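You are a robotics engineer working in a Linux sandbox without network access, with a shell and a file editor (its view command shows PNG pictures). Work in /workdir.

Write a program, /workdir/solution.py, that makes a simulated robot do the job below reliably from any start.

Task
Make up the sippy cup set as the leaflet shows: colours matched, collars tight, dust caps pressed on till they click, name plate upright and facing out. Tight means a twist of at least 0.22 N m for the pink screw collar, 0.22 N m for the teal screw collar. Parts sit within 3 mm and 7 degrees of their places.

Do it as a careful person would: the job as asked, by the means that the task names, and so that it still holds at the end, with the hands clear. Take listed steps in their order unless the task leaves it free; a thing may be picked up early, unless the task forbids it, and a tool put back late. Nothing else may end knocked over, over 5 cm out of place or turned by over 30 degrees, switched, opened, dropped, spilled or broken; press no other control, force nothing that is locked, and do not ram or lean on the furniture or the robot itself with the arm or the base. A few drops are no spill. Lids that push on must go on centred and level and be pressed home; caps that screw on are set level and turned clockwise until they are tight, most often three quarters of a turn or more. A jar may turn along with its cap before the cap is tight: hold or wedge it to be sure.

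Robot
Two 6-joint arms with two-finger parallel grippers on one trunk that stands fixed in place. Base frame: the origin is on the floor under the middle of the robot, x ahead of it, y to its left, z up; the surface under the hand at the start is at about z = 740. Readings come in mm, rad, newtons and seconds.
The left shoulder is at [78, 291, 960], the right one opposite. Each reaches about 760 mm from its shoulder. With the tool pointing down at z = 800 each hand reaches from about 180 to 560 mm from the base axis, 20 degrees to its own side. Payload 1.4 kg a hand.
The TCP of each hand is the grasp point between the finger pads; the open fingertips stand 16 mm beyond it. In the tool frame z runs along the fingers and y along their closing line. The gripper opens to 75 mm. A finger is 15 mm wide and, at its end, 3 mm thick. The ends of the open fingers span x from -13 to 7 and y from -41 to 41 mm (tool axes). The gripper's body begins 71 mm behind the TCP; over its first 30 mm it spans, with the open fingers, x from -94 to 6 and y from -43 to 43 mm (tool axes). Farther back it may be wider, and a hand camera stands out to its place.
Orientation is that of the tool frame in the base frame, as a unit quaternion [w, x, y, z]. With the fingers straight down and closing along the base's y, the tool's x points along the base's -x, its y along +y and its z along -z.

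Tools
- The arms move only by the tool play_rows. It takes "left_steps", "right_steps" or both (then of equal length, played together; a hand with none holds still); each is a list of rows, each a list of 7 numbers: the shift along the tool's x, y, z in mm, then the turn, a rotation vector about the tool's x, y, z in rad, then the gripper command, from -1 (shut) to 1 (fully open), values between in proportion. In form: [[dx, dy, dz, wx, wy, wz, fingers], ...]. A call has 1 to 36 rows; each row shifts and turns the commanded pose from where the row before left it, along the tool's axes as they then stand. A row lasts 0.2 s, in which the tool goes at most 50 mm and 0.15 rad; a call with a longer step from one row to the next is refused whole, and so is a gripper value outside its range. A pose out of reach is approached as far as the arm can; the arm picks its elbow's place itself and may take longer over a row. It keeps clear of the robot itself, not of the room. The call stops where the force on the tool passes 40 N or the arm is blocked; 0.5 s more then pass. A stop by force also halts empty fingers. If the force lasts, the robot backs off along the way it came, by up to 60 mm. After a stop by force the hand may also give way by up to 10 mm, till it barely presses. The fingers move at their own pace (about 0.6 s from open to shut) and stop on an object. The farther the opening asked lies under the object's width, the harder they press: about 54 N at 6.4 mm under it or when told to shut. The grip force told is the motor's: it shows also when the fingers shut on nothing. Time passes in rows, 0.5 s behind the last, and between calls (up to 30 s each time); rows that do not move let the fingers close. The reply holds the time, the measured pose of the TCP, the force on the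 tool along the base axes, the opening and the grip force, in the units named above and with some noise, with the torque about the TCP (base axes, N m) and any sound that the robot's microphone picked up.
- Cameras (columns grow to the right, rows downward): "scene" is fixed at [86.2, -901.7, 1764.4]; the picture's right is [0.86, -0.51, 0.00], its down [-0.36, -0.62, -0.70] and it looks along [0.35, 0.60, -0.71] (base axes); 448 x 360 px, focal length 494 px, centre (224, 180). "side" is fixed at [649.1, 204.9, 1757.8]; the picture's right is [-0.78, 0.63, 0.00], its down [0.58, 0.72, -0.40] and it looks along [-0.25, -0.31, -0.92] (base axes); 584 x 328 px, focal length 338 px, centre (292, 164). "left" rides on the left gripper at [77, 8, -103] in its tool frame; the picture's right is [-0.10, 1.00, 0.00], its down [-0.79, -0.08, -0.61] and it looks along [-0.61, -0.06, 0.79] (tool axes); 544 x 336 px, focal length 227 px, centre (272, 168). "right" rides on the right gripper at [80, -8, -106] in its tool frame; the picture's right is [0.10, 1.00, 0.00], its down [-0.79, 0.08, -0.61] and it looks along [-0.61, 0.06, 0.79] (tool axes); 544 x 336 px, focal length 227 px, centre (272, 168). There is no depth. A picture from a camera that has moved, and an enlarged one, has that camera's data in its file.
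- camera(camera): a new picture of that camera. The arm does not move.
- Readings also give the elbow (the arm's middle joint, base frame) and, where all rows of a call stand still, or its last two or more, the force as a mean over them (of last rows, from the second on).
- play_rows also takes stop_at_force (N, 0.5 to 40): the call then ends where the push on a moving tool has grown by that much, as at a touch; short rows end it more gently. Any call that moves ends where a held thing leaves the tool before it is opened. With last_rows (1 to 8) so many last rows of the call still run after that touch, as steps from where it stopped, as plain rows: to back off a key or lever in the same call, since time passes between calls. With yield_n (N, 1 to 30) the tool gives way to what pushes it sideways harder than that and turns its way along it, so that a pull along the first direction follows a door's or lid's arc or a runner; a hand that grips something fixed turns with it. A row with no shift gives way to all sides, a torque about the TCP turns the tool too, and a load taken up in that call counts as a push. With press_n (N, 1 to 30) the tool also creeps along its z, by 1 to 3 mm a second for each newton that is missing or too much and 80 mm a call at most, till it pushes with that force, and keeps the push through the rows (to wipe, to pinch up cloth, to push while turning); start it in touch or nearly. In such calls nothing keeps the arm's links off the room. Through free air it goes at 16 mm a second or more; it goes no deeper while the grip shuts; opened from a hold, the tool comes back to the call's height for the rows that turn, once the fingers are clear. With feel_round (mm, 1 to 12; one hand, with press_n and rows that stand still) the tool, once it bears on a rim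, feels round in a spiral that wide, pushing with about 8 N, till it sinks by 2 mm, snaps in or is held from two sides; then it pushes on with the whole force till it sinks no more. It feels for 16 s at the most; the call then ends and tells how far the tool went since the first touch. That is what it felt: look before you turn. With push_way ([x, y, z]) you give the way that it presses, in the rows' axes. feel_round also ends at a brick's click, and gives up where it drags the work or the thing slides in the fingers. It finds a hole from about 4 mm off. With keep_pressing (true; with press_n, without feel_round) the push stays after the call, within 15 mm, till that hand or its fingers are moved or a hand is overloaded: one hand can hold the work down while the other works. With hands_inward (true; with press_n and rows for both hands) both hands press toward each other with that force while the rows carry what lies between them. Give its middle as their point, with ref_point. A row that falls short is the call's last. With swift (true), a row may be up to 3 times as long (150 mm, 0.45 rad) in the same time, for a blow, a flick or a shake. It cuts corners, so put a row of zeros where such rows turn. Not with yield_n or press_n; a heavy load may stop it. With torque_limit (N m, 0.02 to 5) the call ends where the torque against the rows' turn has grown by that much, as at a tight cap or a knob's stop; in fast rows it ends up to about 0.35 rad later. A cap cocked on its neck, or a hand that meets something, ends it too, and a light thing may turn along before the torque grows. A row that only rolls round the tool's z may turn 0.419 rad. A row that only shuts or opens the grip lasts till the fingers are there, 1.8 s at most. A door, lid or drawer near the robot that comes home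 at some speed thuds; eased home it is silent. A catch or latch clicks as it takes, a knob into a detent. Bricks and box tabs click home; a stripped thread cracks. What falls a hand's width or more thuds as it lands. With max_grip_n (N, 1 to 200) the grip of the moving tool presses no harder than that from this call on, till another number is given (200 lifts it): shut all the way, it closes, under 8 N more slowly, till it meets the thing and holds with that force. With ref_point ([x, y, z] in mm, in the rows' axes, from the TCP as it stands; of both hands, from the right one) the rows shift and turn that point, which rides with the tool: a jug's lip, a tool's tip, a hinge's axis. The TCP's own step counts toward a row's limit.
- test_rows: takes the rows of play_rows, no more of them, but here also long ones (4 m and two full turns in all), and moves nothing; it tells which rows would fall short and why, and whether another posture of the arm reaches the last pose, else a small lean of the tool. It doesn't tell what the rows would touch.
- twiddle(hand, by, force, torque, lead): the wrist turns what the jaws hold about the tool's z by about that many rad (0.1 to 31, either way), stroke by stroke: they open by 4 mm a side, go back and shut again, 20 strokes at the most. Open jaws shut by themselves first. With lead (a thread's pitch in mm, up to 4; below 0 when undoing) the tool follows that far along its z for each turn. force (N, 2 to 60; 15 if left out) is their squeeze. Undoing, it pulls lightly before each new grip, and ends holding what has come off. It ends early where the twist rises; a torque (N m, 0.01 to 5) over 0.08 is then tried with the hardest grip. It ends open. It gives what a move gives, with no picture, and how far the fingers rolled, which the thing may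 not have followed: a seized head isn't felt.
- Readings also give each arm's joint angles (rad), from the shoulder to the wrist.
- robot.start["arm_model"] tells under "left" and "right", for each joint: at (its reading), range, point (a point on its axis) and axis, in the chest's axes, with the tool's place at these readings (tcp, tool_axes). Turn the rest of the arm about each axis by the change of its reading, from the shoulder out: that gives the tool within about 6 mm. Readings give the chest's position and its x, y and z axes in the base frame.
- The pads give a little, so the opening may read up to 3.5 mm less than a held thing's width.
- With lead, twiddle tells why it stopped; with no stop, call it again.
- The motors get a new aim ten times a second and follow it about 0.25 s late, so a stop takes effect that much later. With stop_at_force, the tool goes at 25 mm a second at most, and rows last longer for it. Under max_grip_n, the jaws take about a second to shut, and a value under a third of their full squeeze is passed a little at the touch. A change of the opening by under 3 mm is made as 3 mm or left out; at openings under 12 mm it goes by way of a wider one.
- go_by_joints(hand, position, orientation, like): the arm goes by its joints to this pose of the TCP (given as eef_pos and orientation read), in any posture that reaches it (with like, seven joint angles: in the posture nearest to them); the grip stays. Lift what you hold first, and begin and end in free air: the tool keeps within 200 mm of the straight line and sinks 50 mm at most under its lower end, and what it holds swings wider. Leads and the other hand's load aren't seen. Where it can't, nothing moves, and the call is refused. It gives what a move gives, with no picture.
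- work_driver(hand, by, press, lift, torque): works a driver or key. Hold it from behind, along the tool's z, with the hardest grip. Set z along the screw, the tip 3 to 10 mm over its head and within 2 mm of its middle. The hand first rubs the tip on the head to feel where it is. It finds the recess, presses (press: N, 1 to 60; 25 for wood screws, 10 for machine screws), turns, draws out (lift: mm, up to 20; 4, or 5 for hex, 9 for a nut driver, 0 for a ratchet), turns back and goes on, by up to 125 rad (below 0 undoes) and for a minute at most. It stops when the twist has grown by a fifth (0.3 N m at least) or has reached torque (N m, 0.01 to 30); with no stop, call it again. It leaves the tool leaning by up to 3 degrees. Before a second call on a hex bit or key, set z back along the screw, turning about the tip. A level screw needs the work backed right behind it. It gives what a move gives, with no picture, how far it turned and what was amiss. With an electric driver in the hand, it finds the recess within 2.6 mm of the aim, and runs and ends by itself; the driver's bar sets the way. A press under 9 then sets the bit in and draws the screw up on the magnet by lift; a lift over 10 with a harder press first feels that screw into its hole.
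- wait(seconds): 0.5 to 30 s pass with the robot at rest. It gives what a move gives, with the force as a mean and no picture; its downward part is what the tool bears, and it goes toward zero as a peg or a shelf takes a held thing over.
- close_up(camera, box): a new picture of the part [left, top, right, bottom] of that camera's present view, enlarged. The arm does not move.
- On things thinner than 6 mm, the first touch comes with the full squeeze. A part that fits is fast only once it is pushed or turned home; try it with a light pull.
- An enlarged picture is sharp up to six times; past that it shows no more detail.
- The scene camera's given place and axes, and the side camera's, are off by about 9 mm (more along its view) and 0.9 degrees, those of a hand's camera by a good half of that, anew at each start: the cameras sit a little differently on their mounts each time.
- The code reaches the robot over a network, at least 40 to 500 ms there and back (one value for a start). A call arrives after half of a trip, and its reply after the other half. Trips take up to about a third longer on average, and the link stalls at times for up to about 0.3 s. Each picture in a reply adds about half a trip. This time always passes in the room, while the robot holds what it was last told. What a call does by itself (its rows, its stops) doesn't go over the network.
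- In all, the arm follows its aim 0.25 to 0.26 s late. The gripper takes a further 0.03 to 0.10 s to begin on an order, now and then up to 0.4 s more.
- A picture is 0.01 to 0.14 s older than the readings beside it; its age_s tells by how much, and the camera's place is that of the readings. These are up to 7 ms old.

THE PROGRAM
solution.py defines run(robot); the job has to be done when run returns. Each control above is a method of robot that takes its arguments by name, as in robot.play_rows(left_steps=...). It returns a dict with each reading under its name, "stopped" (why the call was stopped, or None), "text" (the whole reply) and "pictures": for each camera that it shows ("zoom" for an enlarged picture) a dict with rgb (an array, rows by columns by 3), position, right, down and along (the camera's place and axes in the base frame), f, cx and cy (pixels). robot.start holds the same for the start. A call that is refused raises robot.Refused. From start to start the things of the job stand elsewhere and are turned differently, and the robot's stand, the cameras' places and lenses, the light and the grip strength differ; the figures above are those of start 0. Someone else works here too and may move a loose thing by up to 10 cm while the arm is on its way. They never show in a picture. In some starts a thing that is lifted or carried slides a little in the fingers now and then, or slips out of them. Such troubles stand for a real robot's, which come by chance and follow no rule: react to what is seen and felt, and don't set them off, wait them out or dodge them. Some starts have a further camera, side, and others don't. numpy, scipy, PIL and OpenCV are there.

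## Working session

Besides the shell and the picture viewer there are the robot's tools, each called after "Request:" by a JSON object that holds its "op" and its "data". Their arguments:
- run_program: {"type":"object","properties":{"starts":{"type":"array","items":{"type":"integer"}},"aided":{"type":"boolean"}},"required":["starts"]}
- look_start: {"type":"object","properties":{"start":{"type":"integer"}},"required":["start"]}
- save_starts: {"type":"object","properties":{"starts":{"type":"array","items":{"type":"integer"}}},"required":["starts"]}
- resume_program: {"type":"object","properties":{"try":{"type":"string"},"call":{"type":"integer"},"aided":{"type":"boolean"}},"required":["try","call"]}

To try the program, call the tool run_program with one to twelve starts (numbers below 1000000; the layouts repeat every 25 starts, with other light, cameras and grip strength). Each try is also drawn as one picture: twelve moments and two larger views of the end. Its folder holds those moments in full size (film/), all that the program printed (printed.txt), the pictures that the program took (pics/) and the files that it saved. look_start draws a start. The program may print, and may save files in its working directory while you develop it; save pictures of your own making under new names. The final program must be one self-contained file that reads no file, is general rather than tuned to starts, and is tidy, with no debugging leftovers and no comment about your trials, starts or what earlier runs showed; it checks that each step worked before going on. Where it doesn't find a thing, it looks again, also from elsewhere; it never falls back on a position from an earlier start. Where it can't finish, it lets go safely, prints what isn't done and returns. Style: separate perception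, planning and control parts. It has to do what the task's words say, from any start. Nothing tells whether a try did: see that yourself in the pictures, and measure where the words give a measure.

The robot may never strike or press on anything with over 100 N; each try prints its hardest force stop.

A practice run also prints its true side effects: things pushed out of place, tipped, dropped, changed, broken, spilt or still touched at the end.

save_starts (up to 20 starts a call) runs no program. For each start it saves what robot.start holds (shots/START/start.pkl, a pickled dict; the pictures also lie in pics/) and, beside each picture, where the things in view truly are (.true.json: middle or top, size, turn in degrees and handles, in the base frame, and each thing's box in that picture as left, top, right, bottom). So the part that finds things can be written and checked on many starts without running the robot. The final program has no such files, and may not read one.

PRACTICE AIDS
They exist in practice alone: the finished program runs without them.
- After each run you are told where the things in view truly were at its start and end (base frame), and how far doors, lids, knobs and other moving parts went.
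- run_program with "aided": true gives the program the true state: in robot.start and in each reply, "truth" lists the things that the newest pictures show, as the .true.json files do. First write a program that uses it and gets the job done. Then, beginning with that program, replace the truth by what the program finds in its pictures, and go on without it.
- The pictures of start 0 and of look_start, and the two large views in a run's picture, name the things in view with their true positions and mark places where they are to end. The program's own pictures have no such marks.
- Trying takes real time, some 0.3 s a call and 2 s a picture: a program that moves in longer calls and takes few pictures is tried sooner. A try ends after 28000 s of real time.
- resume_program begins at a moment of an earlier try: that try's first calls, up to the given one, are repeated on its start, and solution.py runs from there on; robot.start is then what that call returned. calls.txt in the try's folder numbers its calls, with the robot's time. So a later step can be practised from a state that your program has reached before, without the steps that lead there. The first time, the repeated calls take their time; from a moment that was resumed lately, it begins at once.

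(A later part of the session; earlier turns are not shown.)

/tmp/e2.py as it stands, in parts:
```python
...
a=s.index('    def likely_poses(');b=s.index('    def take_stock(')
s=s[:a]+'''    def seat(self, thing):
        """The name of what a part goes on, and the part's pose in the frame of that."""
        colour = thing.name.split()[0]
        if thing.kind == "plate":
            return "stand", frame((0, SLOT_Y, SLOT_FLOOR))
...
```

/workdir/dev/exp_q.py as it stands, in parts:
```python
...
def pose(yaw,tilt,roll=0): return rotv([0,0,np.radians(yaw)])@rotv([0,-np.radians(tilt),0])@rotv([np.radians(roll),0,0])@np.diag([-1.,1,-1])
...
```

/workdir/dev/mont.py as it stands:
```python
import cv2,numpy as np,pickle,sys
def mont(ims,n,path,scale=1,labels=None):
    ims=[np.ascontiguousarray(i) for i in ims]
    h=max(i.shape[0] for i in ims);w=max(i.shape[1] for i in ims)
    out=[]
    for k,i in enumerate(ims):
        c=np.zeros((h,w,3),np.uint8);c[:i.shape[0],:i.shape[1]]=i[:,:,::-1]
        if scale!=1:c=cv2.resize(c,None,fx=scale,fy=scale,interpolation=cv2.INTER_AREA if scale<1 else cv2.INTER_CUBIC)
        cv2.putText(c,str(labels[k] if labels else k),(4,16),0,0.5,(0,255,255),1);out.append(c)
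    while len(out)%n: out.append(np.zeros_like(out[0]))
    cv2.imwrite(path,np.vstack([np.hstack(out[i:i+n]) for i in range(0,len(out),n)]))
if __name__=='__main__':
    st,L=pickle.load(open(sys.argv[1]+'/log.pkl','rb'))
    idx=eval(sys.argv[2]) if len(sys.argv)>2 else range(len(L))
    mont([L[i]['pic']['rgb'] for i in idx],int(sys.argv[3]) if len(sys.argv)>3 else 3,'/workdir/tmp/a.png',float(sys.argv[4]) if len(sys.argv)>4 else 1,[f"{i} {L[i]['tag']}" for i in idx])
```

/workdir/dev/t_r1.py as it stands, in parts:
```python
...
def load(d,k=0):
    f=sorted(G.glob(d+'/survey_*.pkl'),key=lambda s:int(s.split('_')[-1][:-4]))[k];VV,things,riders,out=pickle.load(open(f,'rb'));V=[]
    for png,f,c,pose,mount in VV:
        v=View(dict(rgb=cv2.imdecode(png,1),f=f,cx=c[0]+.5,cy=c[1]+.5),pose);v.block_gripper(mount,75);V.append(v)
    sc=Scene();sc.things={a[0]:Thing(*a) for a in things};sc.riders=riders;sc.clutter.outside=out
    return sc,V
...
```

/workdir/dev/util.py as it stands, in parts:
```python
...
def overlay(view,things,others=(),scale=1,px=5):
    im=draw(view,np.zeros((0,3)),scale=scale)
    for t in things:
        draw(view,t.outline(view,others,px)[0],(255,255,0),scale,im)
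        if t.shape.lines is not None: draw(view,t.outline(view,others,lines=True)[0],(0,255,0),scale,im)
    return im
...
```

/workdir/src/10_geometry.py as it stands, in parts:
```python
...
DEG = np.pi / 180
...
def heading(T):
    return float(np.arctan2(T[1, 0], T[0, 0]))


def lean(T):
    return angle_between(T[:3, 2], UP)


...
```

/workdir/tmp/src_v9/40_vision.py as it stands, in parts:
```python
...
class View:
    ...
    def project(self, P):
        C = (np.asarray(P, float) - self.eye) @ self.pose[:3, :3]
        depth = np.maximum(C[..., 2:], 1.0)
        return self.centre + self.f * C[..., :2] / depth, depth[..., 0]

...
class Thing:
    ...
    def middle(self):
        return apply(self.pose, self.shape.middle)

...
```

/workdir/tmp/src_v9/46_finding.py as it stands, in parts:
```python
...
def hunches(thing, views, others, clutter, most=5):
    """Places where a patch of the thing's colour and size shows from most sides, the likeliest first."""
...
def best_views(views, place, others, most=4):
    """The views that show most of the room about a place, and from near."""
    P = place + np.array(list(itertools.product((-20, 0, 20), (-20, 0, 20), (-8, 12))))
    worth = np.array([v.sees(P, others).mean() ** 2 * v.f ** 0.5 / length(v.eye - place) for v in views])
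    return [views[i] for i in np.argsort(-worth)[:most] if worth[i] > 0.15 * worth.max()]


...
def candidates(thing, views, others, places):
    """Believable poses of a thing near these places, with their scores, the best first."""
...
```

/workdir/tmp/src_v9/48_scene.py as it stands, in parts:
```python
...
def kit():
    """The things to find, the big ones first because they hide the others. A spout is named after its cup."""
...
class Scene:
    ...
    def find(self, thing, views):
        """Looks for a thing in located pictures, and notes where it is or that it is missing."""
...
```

```bash
cd /workdir && cat src/30_models.py src/32_gripper.py src/74_skills.py src/70_arm.py; W=140 dev/ev.sh 030 | tail -70
```

```text
# ======================================================================
# The things of the job, each in its own frame with z up from its foot.
# ======================================================================

TABLE_Z = 740.0
BOARD_SIZE = (740.0, 220.0, 9.0)
BOARD_Z = TABLE_Z + BOARD_SIZE[2]
GRID = 20.0
HOLDER_AT, HOLDER_SIZE = np.array([270.0, -70.0, 0.0]), np.array([106.0, 22.0, 14.0])
STAND_SIZE = (250.0, 105.0, 26.0)
WELLS = {"pink": (-68.0, 7.0), "teal": (68.0, 7.0)}
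WELL_RADIUS, WELL_FLOOR = 29.5, 12.0
SLOT_Y, SLOT_HALF, SLOT_FLOOR = -40.0, (45.5, 1.9), 12.0
SLOT_DEPTH = STAND_SIZE[2] - SLOT_FLOOR
PLATE_SIZE = (90.0, 3.0, 46.0)
CUP_SHOULDER = 86.0
RING_ON_BLOCK = 3.0
# What each part goes on, and how high its foot then sits over the foot of that.
SEATS = {"ring": ("cup", 40.5), "spout": ("cup", 104.3), "collar": ("cup", 105.5), "cap": ("collar", 16.0)}
COLLAR_DOWN, THREAD_PITCH = 100.0, 3.7
CAP_HEIGHT = 34.0
ROUND = ("cup", "spout", "collar", "cap")


def cuboid(size, foot=(0, 0, 0)):
    return Box(foot + np.multiply(size, (-0.5, -0.5, 0)), foot + np.multiply(size, (0.5, 0.5, 1)))


def stand_marks(spacing):
    top = STAND_SIZE[2]
    x, y = SLOT_HALF
    wells = [circle((wx, wy, top), WELL_RADIUS, spacing) for wx, wy in WELLS.values()]
    sides = [stroke((-x, SLOT_Y + s * y, top), (x, SLOT_Y + s * y, top), spacing) for s in (-1, 1)]
    ends = [stroke((s * x, SLOT_Y - y, top), (s * x, SLOT_Y + y, top), spacing) for s in (-1, 1)]
    return joined(wells + sides + ends)


def grid_lines():
    """The middle of every side of the board's squares."""
    x, y = (int(s / 2 / GRID) * GRID for s in BOARD_SIZE[:2])
    return joined([stroke((-x, v, 0), (x, v, 0), GRID) for v in np.arange(-y, y + 1, GRID)]
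                  + [stroke((v, -y, 0), (v, y, 0), GRID) for v in np.arange(-x, x + 1, GRID)])


HANDLE = np.array([(27, 0, 50), (41, 0, 50), (48.5, 0, 46.5), (52.5, 0, 37), (52.5, 0, 23), (44, 0, 2.5)])

SHAPES = {
    "board": Shape(cuboid(BOARD_SIZE, (0, 0, -BOARD_SIZE[2])), cuboid(HOLDER_SIZE, HOLDER_AT), lines=grid_lines()),
    "stand": Shape(cuboid(STAND_SIZE), marks=[stand_marks]),
    "block": Shape(Lathe([(0, 0), (27, 0), (27, 49), (21, 49), (21, 54), (0, 54)])),
    "cup": Shape(Lathe([(0, 0), (27, 0), (29, 3), (29, 84.8), (28, 86), (22.2, 86), (22.2, 110), (19.5, 110),
                        (19.5, 80), (0, 80)])),
    "ring": Shape(Lathe([(23.6, 46), (29, 46), (29, 54), (23.6, 54)]), Tube(HANDLE, 4), Tube(HANDLE * [-1, 1, 1], 4)),
    "spout": Shape(Lathe([(0, 0), (17.5, 0), (17.5, 5.7), (22.2, 5.7), (22.2, 8.7), (11.5, 8.7), (11.5, 23.4),
                          (5.6, 34.4), (5.1, 35.7), (0, 35.7)])),
    "collar": Shape(Lathe([(23, 0), (28, 0), (28, 15), (27, 16), (20.4, 16), (20.4, 21), (12.6, 21), (12.6, 13),
                           (23, 13)])),
    "cap": Shape(Lathe([(22, 0), (24, 0), (23.9, 23.3), (22.3, 27.6), (19.5, 30.4), (10, 33.4), (0, 34), (0, 32),
                        (19, 28), (22, 23)])),
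    "plate": Shape(cuboid(PLATE_SIZE)),
}
# ======================================================================
# The gripper, in the tool frame. A finger's y counts from its inner face.
# ======================================================================

OPENING = 75.0
FINGER_FRONT = 8.0
PAD_MIDDLE, CAMERA_AT = np.array([0.0, 0.0, 9.0]), np.array([78.0, 0.0, -104.0])
FINGER_BACK_EDGE = np.array([(6.7, 1.5, 14.8), (7.15, 6.4, -13.9), (7.6, 23.0, -54.8)])
FINGER_FAR_EDGE = np.array([(-6.4, -0.15, 14.5), (-23.85, 0.15, -5.8), (-55.9, 2.6, -41.5)])
# Cross sections from the tip back: z, x of the far edge, and the thickness at the near and at the far edge.
FINGER_SECTIONS = np.array([(16, -7, 3, 3), (-6, -24, 6, 4), (-14, -32, 7, 4), (-41, -57, 18, 7),
                            (-52, -94, 24, 10), (-71, -94, 27, 10)], float)


def both_fingers(points, gap):
    side = np.asarray(points, float) + [0, gap / 2, 0]
    return np.stack([side, side * [1, -1, 1]])


def finger_section(z, far, near_thickness, far_thickness):
    return np.array([(7, 0, z), (7, near_thickness, z), (far, far_thickness, z), (far, 0, z)])


class Fingers:
    """The outline that the open fingers show to their camera."""

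    lines, middle, radius = None, np.zeros(3), 40.0

    def distance(self, P):
        return np.linalg.norm(P, axis=-1) - self.radius

    def edges(self, eye, spacing):
        tip = both_fingers([(6.1, 0.3, 13.9), (6.1, 2.1, 13.9)], OPENING)
        chains = [*both_fingers(FINGER_BACK_EDGE, OPENING), *both_fingers(FINGER_FAR_EDGE, OPENING), *tip]
        return joined([stroke(a, b, spacing / 2, 0.3) for chain in chains for a, b in zip(chain, chain[1:])])


SHAPES["fingers"] = Fingers()


def gripper_pieces(gap):
    """Corners of convex pieces that together cover the gripper."""
    sections = [finger_section(*s) for s in FINGER_SECTIONS]
    pieces = [piece for a, b in zip(sections, sections[1:]) for piece in both_fingers(np.vstack([a, b]), gap)]
    return pieces + [np.array(list(itertools.product((-94, 7), (-50, 50), (-58, -75))), float)]


BODY, CAMERA = Box((-94, -43, -165), (6, 43, -68)), Box((62, -24, -124), (98, 24, -90))
# The robot's own front in the base frame: the shelf that the arms stand on, and their feet.
TRUNK = Shape(Box((0, -432, 700), (163, 432, 853)), Box((0, -360, 853), (120, 360, 990)))


@functools.cache
def gripper_skin(gap):
    """Points on the fingers, the body, the wrist and the camera, for collision checks."""
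    finger = []
    for z in (16, 12, 8, 3, -3, -10, -18, -27, -36, -45, -55, -68):
        corners = finger_section(*[np.interp(-z, -FINGER_SECTIONS[:, 0], column) for column in FINGER_SECTIONS.T])
        for a, b in ((corners[0], corners[3]), (corners[1], corners[2])):
            finger += list(np.linspace(a, b, int(length(b - a) / (6 if z > 0 else 14)) + 2))
    rod = stroke((10, 0, -115), (62, 0, -115), 14)[0]
    return np.vstack([*both_fingers(finger, gap), BODY.skin(22), CAMERA.skin(18), rod])
# ======================================================================
# Control: screwing a collar down, turning a ring and pressing a cap on.
# ======================================================================

TIGHT_TWIST = 0.22
STROKE = 150 * DEG
# The collar runs down under a light press. Under the hard one, the cup's foot takes more than the tight twist.
LIGHT_PRESS, HARD_PRESS, CAP_PRESS = 14.0, 31.0, 36.0


class Thread:
    """What has been felt while screwing one collar down. Twists count from that of free running."""

    RUN_IN, LONGEST_RUN = 120 * DEG, 620 * DEG

    def __init__(self):
        self.angle, self.running, self.twists = 0.0, [], []

    def note(self, step, twist):
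        self.angle += step
        if self.angle <= self.RUN_IN:
            self.running.append(twist)
        else:
            self.twists.append(twist - np.median(self.running))

    @property
    def snug(self):
        return self.angle > self.LONGEST_RUN or max(self.twists, default=0) > 0.6 * TIGHT_TWIST

    @property
    def tight(self):
        twists = np.array(self.twists) / TIGHT_TWIST
        return np.sum(twists > 1.3) >= 3 or np.any(twists > 2.0)


def screw(hand, collar, grasp, angle, thread):
    """One clockwise stroke on a collar, pressing it down so that the cup stays. It ends early when it is tight."""
    hand.grip(collar, grasp, 45)
    arm, start, axis, turn = hand.arm, hand.eye.tool, collar.middle, 0.0

    def tool():
        return shifted(turned(start, -UP * turn, axis), -UP * THREAD_PITCH * turn / (2 * np.pi))

    with arm.touching():
        waited, stopped = 0, None
        while turn < angle and not (thread.tight or stopped):
            press, step = (HARD_PRESS, 4 * DEG) if thread.snug else (LIGHT_PRESS, 10 * DEG)
            waited = waited + 1 if arm.force[2] < press - 5 and waited < 5 else 0
            step = 0.0 if waited else min(step, angle - turn)
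            turn += step
            stopped = arm.bear(hand.eye.reading_for(tool()), press, torque_limit=0.6)
            if step:
                thread.note(step, arm.moment[2] + np.cross((hand.eye.tool[:3, 3] - axis) / 1000, arm.force)[2])
    hand.follow([tool()], 5.0)
    hand.withdraw()


def swivel(hand, ring, grasp, angle):
    """Turns a ring on its cup."""
    hand.grip(ring, grasp, 10)
    angles = np.linspace(0, angle, int(abs(angle) / (8 * DEG)) + 2)[1:]
    tools = [turned(hand.eye.tool, UP * a, ring.middle) for a in angles]
    hand.follow(tools, 8.0)
    hand.glide(tools[-1])
    hand.withdraw()


def press_on(hand, cap, poke):
    """Presses a cap down with shut fingertips, ever harder, until it clicks."""
    hand.approach(cap, poke)
    arm, clicks, over = hand.arm, hand.arm.clicks, hand.eye.tool
    with arm.touching():
        for _ in range(30):
            if arm.bear(hand.eye.reading_for(over), CAP_PRESS) or arm.clicks > clicks:
                break
        else:
            arm.go([shifted(arm.reading, -6 * UP)], pace=6.0)
    hand.follow([over], 8.0)
    hand.withdraw()
# ======================================================================
# Control: one arm, moved by what its motors read.
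# ======================================================================

class Arm:
    """Plays rows, and keeps track of the pose that the arm was last told to take and how far it sags from that."""

    MOST_ROWS = 36
    STIFFNESS = 2.3

    def __init__(self, robot, side):
        self.robot, self.side = robot, side
        chest = frame(robot.start["chest position"], np.transpose(robot.start["chest axes"]))
        self.linkage = Linkage(robot.start["arm_model"][side], chest)
        self.clicks = 0
        self.note(robot.start)
        self.aim, self.jaws = self.reading, 1.0
        self.sag, self.free_sag, self.steps = np.zeros(6), np.zeros(6), 0

    def note(self, reply):
        w, x, y, z = reply[self.side + "_orientation"]
        self.reading = frame(reply[self.side + "_eef_pos"], Rotation.from_quat([x, y, z, w]).as_matrix())
        self.gap = reply[self.side + "_finger_gap"]
        self.force = np.array(reply[self.side + "_contact_force"])
        self.moment = np.array(reply[self.side + "_moment"])
        self.clicks += bool(re.search("heard:.*(snap|click)", reply["text"]))

    @property
    def is_bumping(self):
        """Whether the arm feels more than its own friction can account for."""
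        return length(self.force) > 24 or length(self.moment) > 0.6

    def rows_through(self, poses, pace):
        rows, at = [], self.aim
        for pose in poses:
            step = difference(pose, at)
            n = int(np.ceil(max(length(step[:3]) / pace, length(step[3:]) / 0.13, 1e-6)))
            for i in range(n):
                axes = between(at, pose, i / n)[:3, :3]
                rows.append([*(step[:3] @ axes / n), *(step[3:] @ axes / n)])
            at = pose
        return rows

    def play(self, poses=(), pace=35.0, rest=1, **options):
        """Goes through poses at pace mm a row, then stands for some rows. Tells whether it stopped short."""
        rows = self.rows_through(poses, pace) + [[0.0] * 6] * rest
        rows = [[float(v) for v in (*row, self.jaws)] for row in rows]
        for first in range(0, len(rows), self.MOST_ROWS):
            reply = self.robot.play_rows(**{self.side + "_steps": rows[first:first + self.MOST_ROWS]}, **options)
            self.note(reply)
            if reply["stopped"] or "out of reach" in reply["text"]:
                self.aim = self.reading
                return True
        self.aim = poses[-1] if len(poses) else self.aim
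        return False

    def go(self, readings, **options):
        """Moves so that the motors read these poses in turn, allowing for how the arm sags and trails."""
        far = length(difference(readings[-1], self.reading)[:3]) > 8
        stopped = self.play([nudged(pose, self.sag) for pose in readings], **options)
        self.steps = 0 if far or stopped else self.steps + 1
        gain = (1.0, 0.7, 0.5, 0.35)[min(self.steps, 3)]
        self.sag = self.sag + gain * (difference(self.aim, self.reading) - self.sag)
        return stopped

    @contextlib.contextmanager
    def touching(self):
        """Keeps what the arm yields while it presses on something from counting as its sag afterwards."""
        self.free_sag = self.sag
        try:
            yield
        finally:
            self.sag, self.steps = self.free_sag, 0

    def bear(self, reading, force, **options):
        """Goes to a pose at whatever height presses down with about this force. The wrist's yield turns with it."""
        turn = rot(UP * difference(reading, self.reading)[5])
        self.sag, self.steps = self.free_sag + ((self.sag - self.free_sag).reshape(2, 3) @ turn.T).ravel(), 0
        sink = np.clip((force - self.force[2]) / self.STIFFNESS, -4, 4)
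        return self.go([shifted(reading, UP * (self.reading[2, 3] - sink - reading[2, 3]))], pace=5.0, **options)
== 030_start181
   [29] MISHAP(no) strayed pink cup
   [29] MISHAP something has been moved
   [29] FAILED cup teal
[119]cup.p [176]cup.t [213]ring.t [270]ring.p [359]spou.t [429]spou.p [651]scre.t [908]scre.p [925]squa.t [1004]squa.p [1066]plat. [1154]cap_.t 
   [1194] MISHAP(no) board slid [-0.3 -2.6 0. 0. 0. -0. ]
   [1203] sits pink cap False [ 2.3 -2.3 3.9 -0.3 -0.3 0.1]
[1253]cap_.p [1404]squa.t [1407]squa.p 
   [1408] T 3727.714282512665 cpu 332.843946854
== 030_start183
[65]cup.t [117]cup.p [164]ring.t 
   [168] look r FAIL dtool [-1.2 1.1 0.4] | pink ring 0.06 [0. 0. 0. 0. 0. 0.] [268.2 223.7 743.7]
   [168] MISHAP the pink ring is not where it should be
   [168] FAILED ring pink
   [194] MISHAP no hand can bring the pink ring to its place
   [220] MISHAP no hand can bring the pink ring to its place
   [220] FAILED ring pink
   [246] MISHAP no hand can bring the pink ring to its place
   [272] MISHAP no hand can bring the pink ring to its place
   [298] MISHAP no hand can bring the pink ring to its place
   [298] FAILED ring pink
[357]spou.t [567]scre.t [586]squa.t [646]plat. [718]cap_.t [722]squa.t 
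   [723] T 1684.1851739883423 cpu 170.195568194
== 030_start184
   [79] MISHAP(no) strayed pink cup
   [79] MISHAP(no) strayed teal collar
   [79] MISHAP(no) strayed pink collar
   [79] MISHAP something has been moved
   [79] FAILED cup teal
[159]cup.p 
   [198] look r FAIL dtool [ 0.6 0.2 -0.5] | teal cup 0.75 [-0.3 -0.2 0.3 0. 0.2 0. ] [ 569.8 -326.8 761.4] | stand 0.65 [-0.3 -0.5 -0.1]
[201]cup.t [249]ring.t [348]ring.p 
   [357] MISHAP(no) board slid [-1.3 0.7 0. 0. 0. 0.3]
[391]spou.t [488]spou.p [726]scre.t [963]scre.p [987]squa.t [1013]squa.p [1065]plat. [1128]cap_.t [1207]cap_.p [1211]squa.t [1259]squa.p 
   [1260] T 3610.775633096695 cpu 301.410064302
== 030_start189
[118]cup.t [181]cup.p [245]ring.t 
   [297] MISHAP(no) board slid [-0.8 0.2 0. 0. 0. -0.2]
[316]ring.p [354]spou.t [437]spou.p [708]scre.t 
   [756] sits pink collar False [ 0.5 1.3 3.9 -0.8 0.4 -0.1]
[941]scre.p [1011]squa.t [1038]squa.p [1085]plat. [1169]cap_.t [1239]cap_.p [1243]squa.t [1265]squa.p 
   [1266] T 2970.4141142368317 cpu 273.709308915
== 030_start190
[67]cup.t [107]cup.p [144]ring.t 
   [221] sits pink ring False [-6.4 -4.9 16.9 -7.9 11.2 0.3]
[243]ring.p [283]spou.t [324]spou.p [503]scre.t [714]scre.p [765]squa.t [786]squa.p [837]plat. 
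   [879] sits teal cap False [2.4 1.6 2.7 0.1 2.4 0.2]
[914]cap_.t [973]cap_.p [977]squa.t [1009]squa.p 
   [1010] T 2605.3885219097137 cpu 278.437833861
== 030_start197
[76]cup.t [127]cup.p [169]ring.t 
   [216] sits pink ring False [-9.4 -2.2 20. -3.1 21.2 1.4]
   [244] sits pink ring False [ 3.1 0.2 6.9 0.4 -0.9 1. ]
   [265] sits pink ring False [ 3.9 0.3 7.2 0.2 -1.3 1.9]
   [266] MISHAP the pink ring will not go home
   [270] FAILED ring pink
   [348] MISHAP the pink ring is not to be seen
   [426] MISHAP the pink ring is not to be seen
   [426] FAILED ring pink
   [504] MISHAP the pink ring is not to be seen
   [582] MISHAP the pink ring is not to be seen
   [634] sits pink ring False [-13. 4. 17.3 5.1 27.9 -4.9]
   [637] look r FAIL dtool [-0.7 -0.4 -0.3] | pink ring 0.21 [-2.1 4.4 2.9 6. 5. 0.7] [ 477.6 -274.1 821.7] | stand 0.49 [-0.5 -0.4 -0.5]
   [637] MISHAP the pink ring is not where it should be
   [637] FAILED ring pink
[703]spou.t [902]scre.t [925]squa.t [971]plat. [1040]cap_.t [1044]squa.t 
   [1045] T 2571.897230386734 cpu 551.6628628
== 030_start238
[62]cup.t [113]cup.p [147]ring.t [241]ring.p [316]spou.t [386]spou.p [570]scre.t [805]scre.p [825]squa.t [845]squa.p [885]plat. [965]cap_.t [1041]cap_.p [1045]squa.t [1066]squa.p 
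   [1067] T 2665.1807243824005 cpu 242.605669654
```

```bash
cd /workdir && ls runs/030_start183 | head -30; ls runs/030_start183/pics | sed -n 150,200p | tr '\n' ' '; cat runs/030_start183/printed.txt | head -30; cat dev/seq.py; cat dev/t_r1.py
```

```text
calls.txt
dbg
film
film.png
log.txt
looks.pkl
pics
printed.txt
solution.py
start.pkl
state_117.pkl
state_164.pkl
state_168.pkl
state_220.pkl
state_298.pkl
state_357.pkl
state_567.pkl
state_586.pkl
state_646.pkl
state_65.pkl
state_718.pkl
state_722.pkl
survey_194.pkl
survey_220.pkl
survey_246.pkl
survey_26.pkl
survey_272.pkl
survey_298.pkl
survey_324.pkl
207_left.png 210_left.json 210_left.png 213_right.json 213_right.png 215_right.json 215_right.png 217_right.json 217_right.png 220_right.json 220_right.png 222_right.json 222_right.png 224_right.json 224_right.png 228_left.json 228_left.png 230_left.json 230_left.png 232_left.json 232_left.png 234_left.json 234_left.png 236_left.json 236_left.png 239_left.json 239_left.png 242_right.json 242_right.png 244_right.json 244_right.png 246_right.json 246_right.png 248_right.json 248_right.png 251_right.json 251_right.png 253_right.json 253_right.png 256_left.json 256_left.png 258_left.json 258_left.png 261_left.json 261_left.png 263_left.json 263_left.png 265_left.json 265_left.png 267_left.json 267_left.png Taking stock: the pink ring is not where it should be.
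Taking stock: no hand can bring the pink ring to its place.
Taking stock: no hand can bring the pink ring to its place.
Taking stock: no hand can bring the pink ring to its place.
Taking stock: no hand can bring the pink ring to its place.
Taking stock: no hand can bring the pink ring to its place.
Not done: put on the pink handle ring; put a spout on the pink cup; screw the pink collar tight; turn the pink handles along the stand; press on the pink dust cap; leave the pink handles along the stand.
import sys,os,cv2,numpy as np
from mont import mont
d='/workdir/runs/'+sys.argv[1]+'/pics/'
F=sorted([f for f in os.listdir(d) if f.endswith('png')],key=lambda f:int(f.split('_')[0]))
if len(sys.argv)==2:
    o=[];run=[]
    for a,b in zip(F,F[1:]+['x']):
        if 'zoom' not in a and 'zoom' not in b: run.append(int(a.split('_')[0]))
        elif run: o.append((run[0],run[-1],len(run)));run=[]
    print(sys.argv[1],'surveys',o)
else:
    a,b=int(sys.argv[2]),int(sys.argv[3]);kind=sys.argv[4] if len(sys.argv)>4 else 'zoom'
    G=[f for f in F if a<=int(f.split('_')[0])<=b and (kind in f if kind=='zoom' else 'zoom' not in f)]
    ims=[]
    for f in G:
        i=cv2.imread(d+f)[:,:,::-1];s=300/max(i.shape[:2]);ims.append(cv2.resize(i,None,fx=s,fy=s,interpolation=cv2.INTER_AREA))
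    mont(ims,5,'/workdir/tmp/a.png',1,[f.split('_')[0] for f in G]);print(len(G))
from sv import *
def load(d,k=0):
    f=sorted(G.glob(d+'/survey_*.pkl'),key=lambda s:int(s.split('_')[-1][:-4]))[k];VV,things,riders,out=pickle.load(open(f,'rb'));V=[]
    for png,f,c,pose,mount in VV:
        v=View(dict(rgb=cv2.imdecode(png,1),f=f,cx=c[0]+.5,cy=c[1]+.5),pose);v.block_gripper(mount,75);V.append(v)
    sc=Scene();sc.things={a[0]:Thing(*a) for a in things};sc.riders=riders;sc.clutter.outside=out
    return sc,V
if __name__=='__main__':
  ims=[]
  for n in ('029_start163','029_start188','029_start213','026_start138'):
    sc,V=load('/workdir/runs/'+n);B=sc.things['board'].pose;W=level_frame(435,-115,BOARD_Z,-np.pi/2)@inv(B)
    for t in kit():
        if t.name=='pink ring':
            others=sc.others(t);H=hunches(t,V,others,sc.clutter);print(n,'hunches',apply(W,H).round().tolist())
            C=candidates(t,V,others,H)
            for s,c in C[:4]: print('   %.2f'%s,apply(W,c.middle),round(lean(c.pose)/DEG),round(heading(W@c.pose)/DEG))
            c=C[0][1];near=best_views(V,c.middle,others)
            print('   q',Fit(near,[c.at(c.pose)if 0 else c],others).run(2).quality(c),'col',colour_share(c,near,others),'hover',clearance(c.skin,others).min(),[V.index(v) for v in near])
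            for v in near:
                im=overlay(v,[c],others,3);u=(v.project(c.middle)[0]*3).astype(int);im=np.pad(im,((150,150),(150,150),(0,0)));ims.append(im[u[1]:u[1]+300,u[0]:u[0]+300])
            ims+=[np.zeros((300,300,3),'u1')]*(4-len(near))
            break
        sc.find(t,V)
    print('   blocks',[apply(W,t.middle) for t in sc.others() if t.kind=='block'])
  mont(ims,4,'/workdir/tmp/a.png')
```

View /workdir/tmp/b.png

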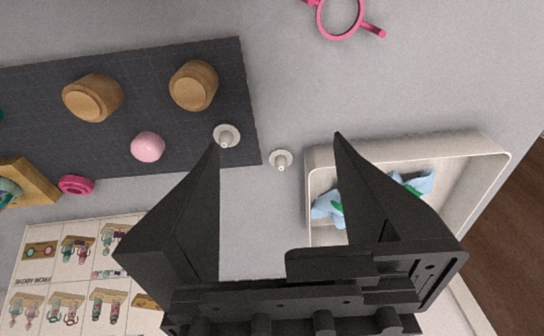

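```bash
cd /workdir && cat > dev/t_u1.py <<'E'
from t_r1 import *
ims=[]
for k in (0,1):
    sc,V=load('/workdir/runs/030_start183',k)
    t=[t for t in kit() if t.name=='pink ring'][0]
    print(k,[ (n,x.pose[:3,3].round(),round(lean(x.pose)/DEG)) for n,x in sc.things.items() if 'ring' in n])
    if k==0:
        for u in kit()[:5]: sc.find(u,V)
    others=sc.others(t);H=hunches(t,V,others,sc.clutter);print(H)
    C=candidates(t,V,others,H)
    for s,c in C[:8]: print('   %.2f'%s,c.middle.round(),round(lean(c.pose)/DEG),round(heading(c.pose)/DEG))
    c=C[0][1];near=best_views(V,c.middle,others)
    for ov in (0,1):
      for v in near:
        im=overlay(v,[c] if ov else [],others,3);u=(v.project(c.middle)[0]*3).astype(int);im=np.pad(im,((250,250),(250,250),(0,0)));ims.append(im[u[1]+70:u[1]+430,u[0]+70:u[0]+430])
      ims+=[np.zeros((360,360,3),'u1')]*(4-len(near))
mont(ims,4,'/workdir/tmp/a.png')
E
dev/py dev/t_u1.py; grep -n -i "ring" runs/030_start183/*.txt | grep -v "^runs/030_start183/log" | head -20; ls runs/030_start183/film
```

```text
runs/030_start183/printed.txt:1:Taking stock: the pink ring is not where it should be.
runs/030_start183/printed.txt:2:Taking stock: no hand can bring the pink ring to its place.
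runs/030_start183/printed.txt:3:Taking stock: no hand can bring the pink ring to its place.
runs/030_start183/printed.txt:4:Taking stock: no hand can bring the pink ring to its place.
runs/030_start183/printed.txt:5:Taking stock: no hand can bring the pink ring to its place.
runs/030_start183/printed.txt:6:Taking stock: no hand can bring the pink ring to its place.
runs/030_start183/printed.txt:7:Not done: put on the pink handle ring; put a spout on the pink cup; screw the pink collar tight; turn the pink handles along the stand; press on the pink dust cap; leave the pink handles along the stand.
00_0s.png
01_43s.png
02_108s.png
03_137s.png
04_205s.png
05_284s.png
06_398s.png
07_557s.png
08_763s.png
09_895s.png
10_1051s.png
11_1180s.png
python3.13: can't open file '/workdir/dev/dev/t_u1.py': [Errno 2] No such file or directory
```

```bash
cd /workdir && cat dev/py; dev/py t_u1.py
```

```text
#!/bin/bash
export OMP_NUM_THREADS=1 OPENBLAS_NUM_THREADS=1
cd /workdir/dev; PYTHONPATH=/workdir/dev:$PYTHONPATH python3 "$@"
0 []
[[ 492. -180.  770.]
 [ 270.  210.  770.]]
   0.74 [266. 226. 772.] 6 122
   0.19 [269. 221. 769.] 18 -158
   0.17 [ 497. -179.  776.] 163 117
   0.12 [270. 204. 766.] 49 -178
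   0.10 [271. 225. 764.] 172 122
   0.06 [ 471. -194.  755.] 14 112
   0.03 [ 470. -194.  748.] 50 112
   0.02 [ 472. -193.  755.] 33 100
1 [('pink ring', array([268., 224., 744.]), 6), ('teal ring', array([ 459., -299.,  802.]), 0)]
[[ 486. -186.  770.]
 [ 246.  324.  770.]]
   0.53 [255. 331. 766.] 179 64
   0.10 [249. 338. 759.] 3 53
   0.06 [ 487. -184.  776.] 175 89
   0.05 [252. 333. 755.] 20 -121
   0.02 [259. 351. 751.] 74 86
   0.00 [ 464. -186.  757.] 30 27
   0.00 [ 461. -187.  749.] 56 88
   0.00 [ 472. -195.  760.] 16 52
```

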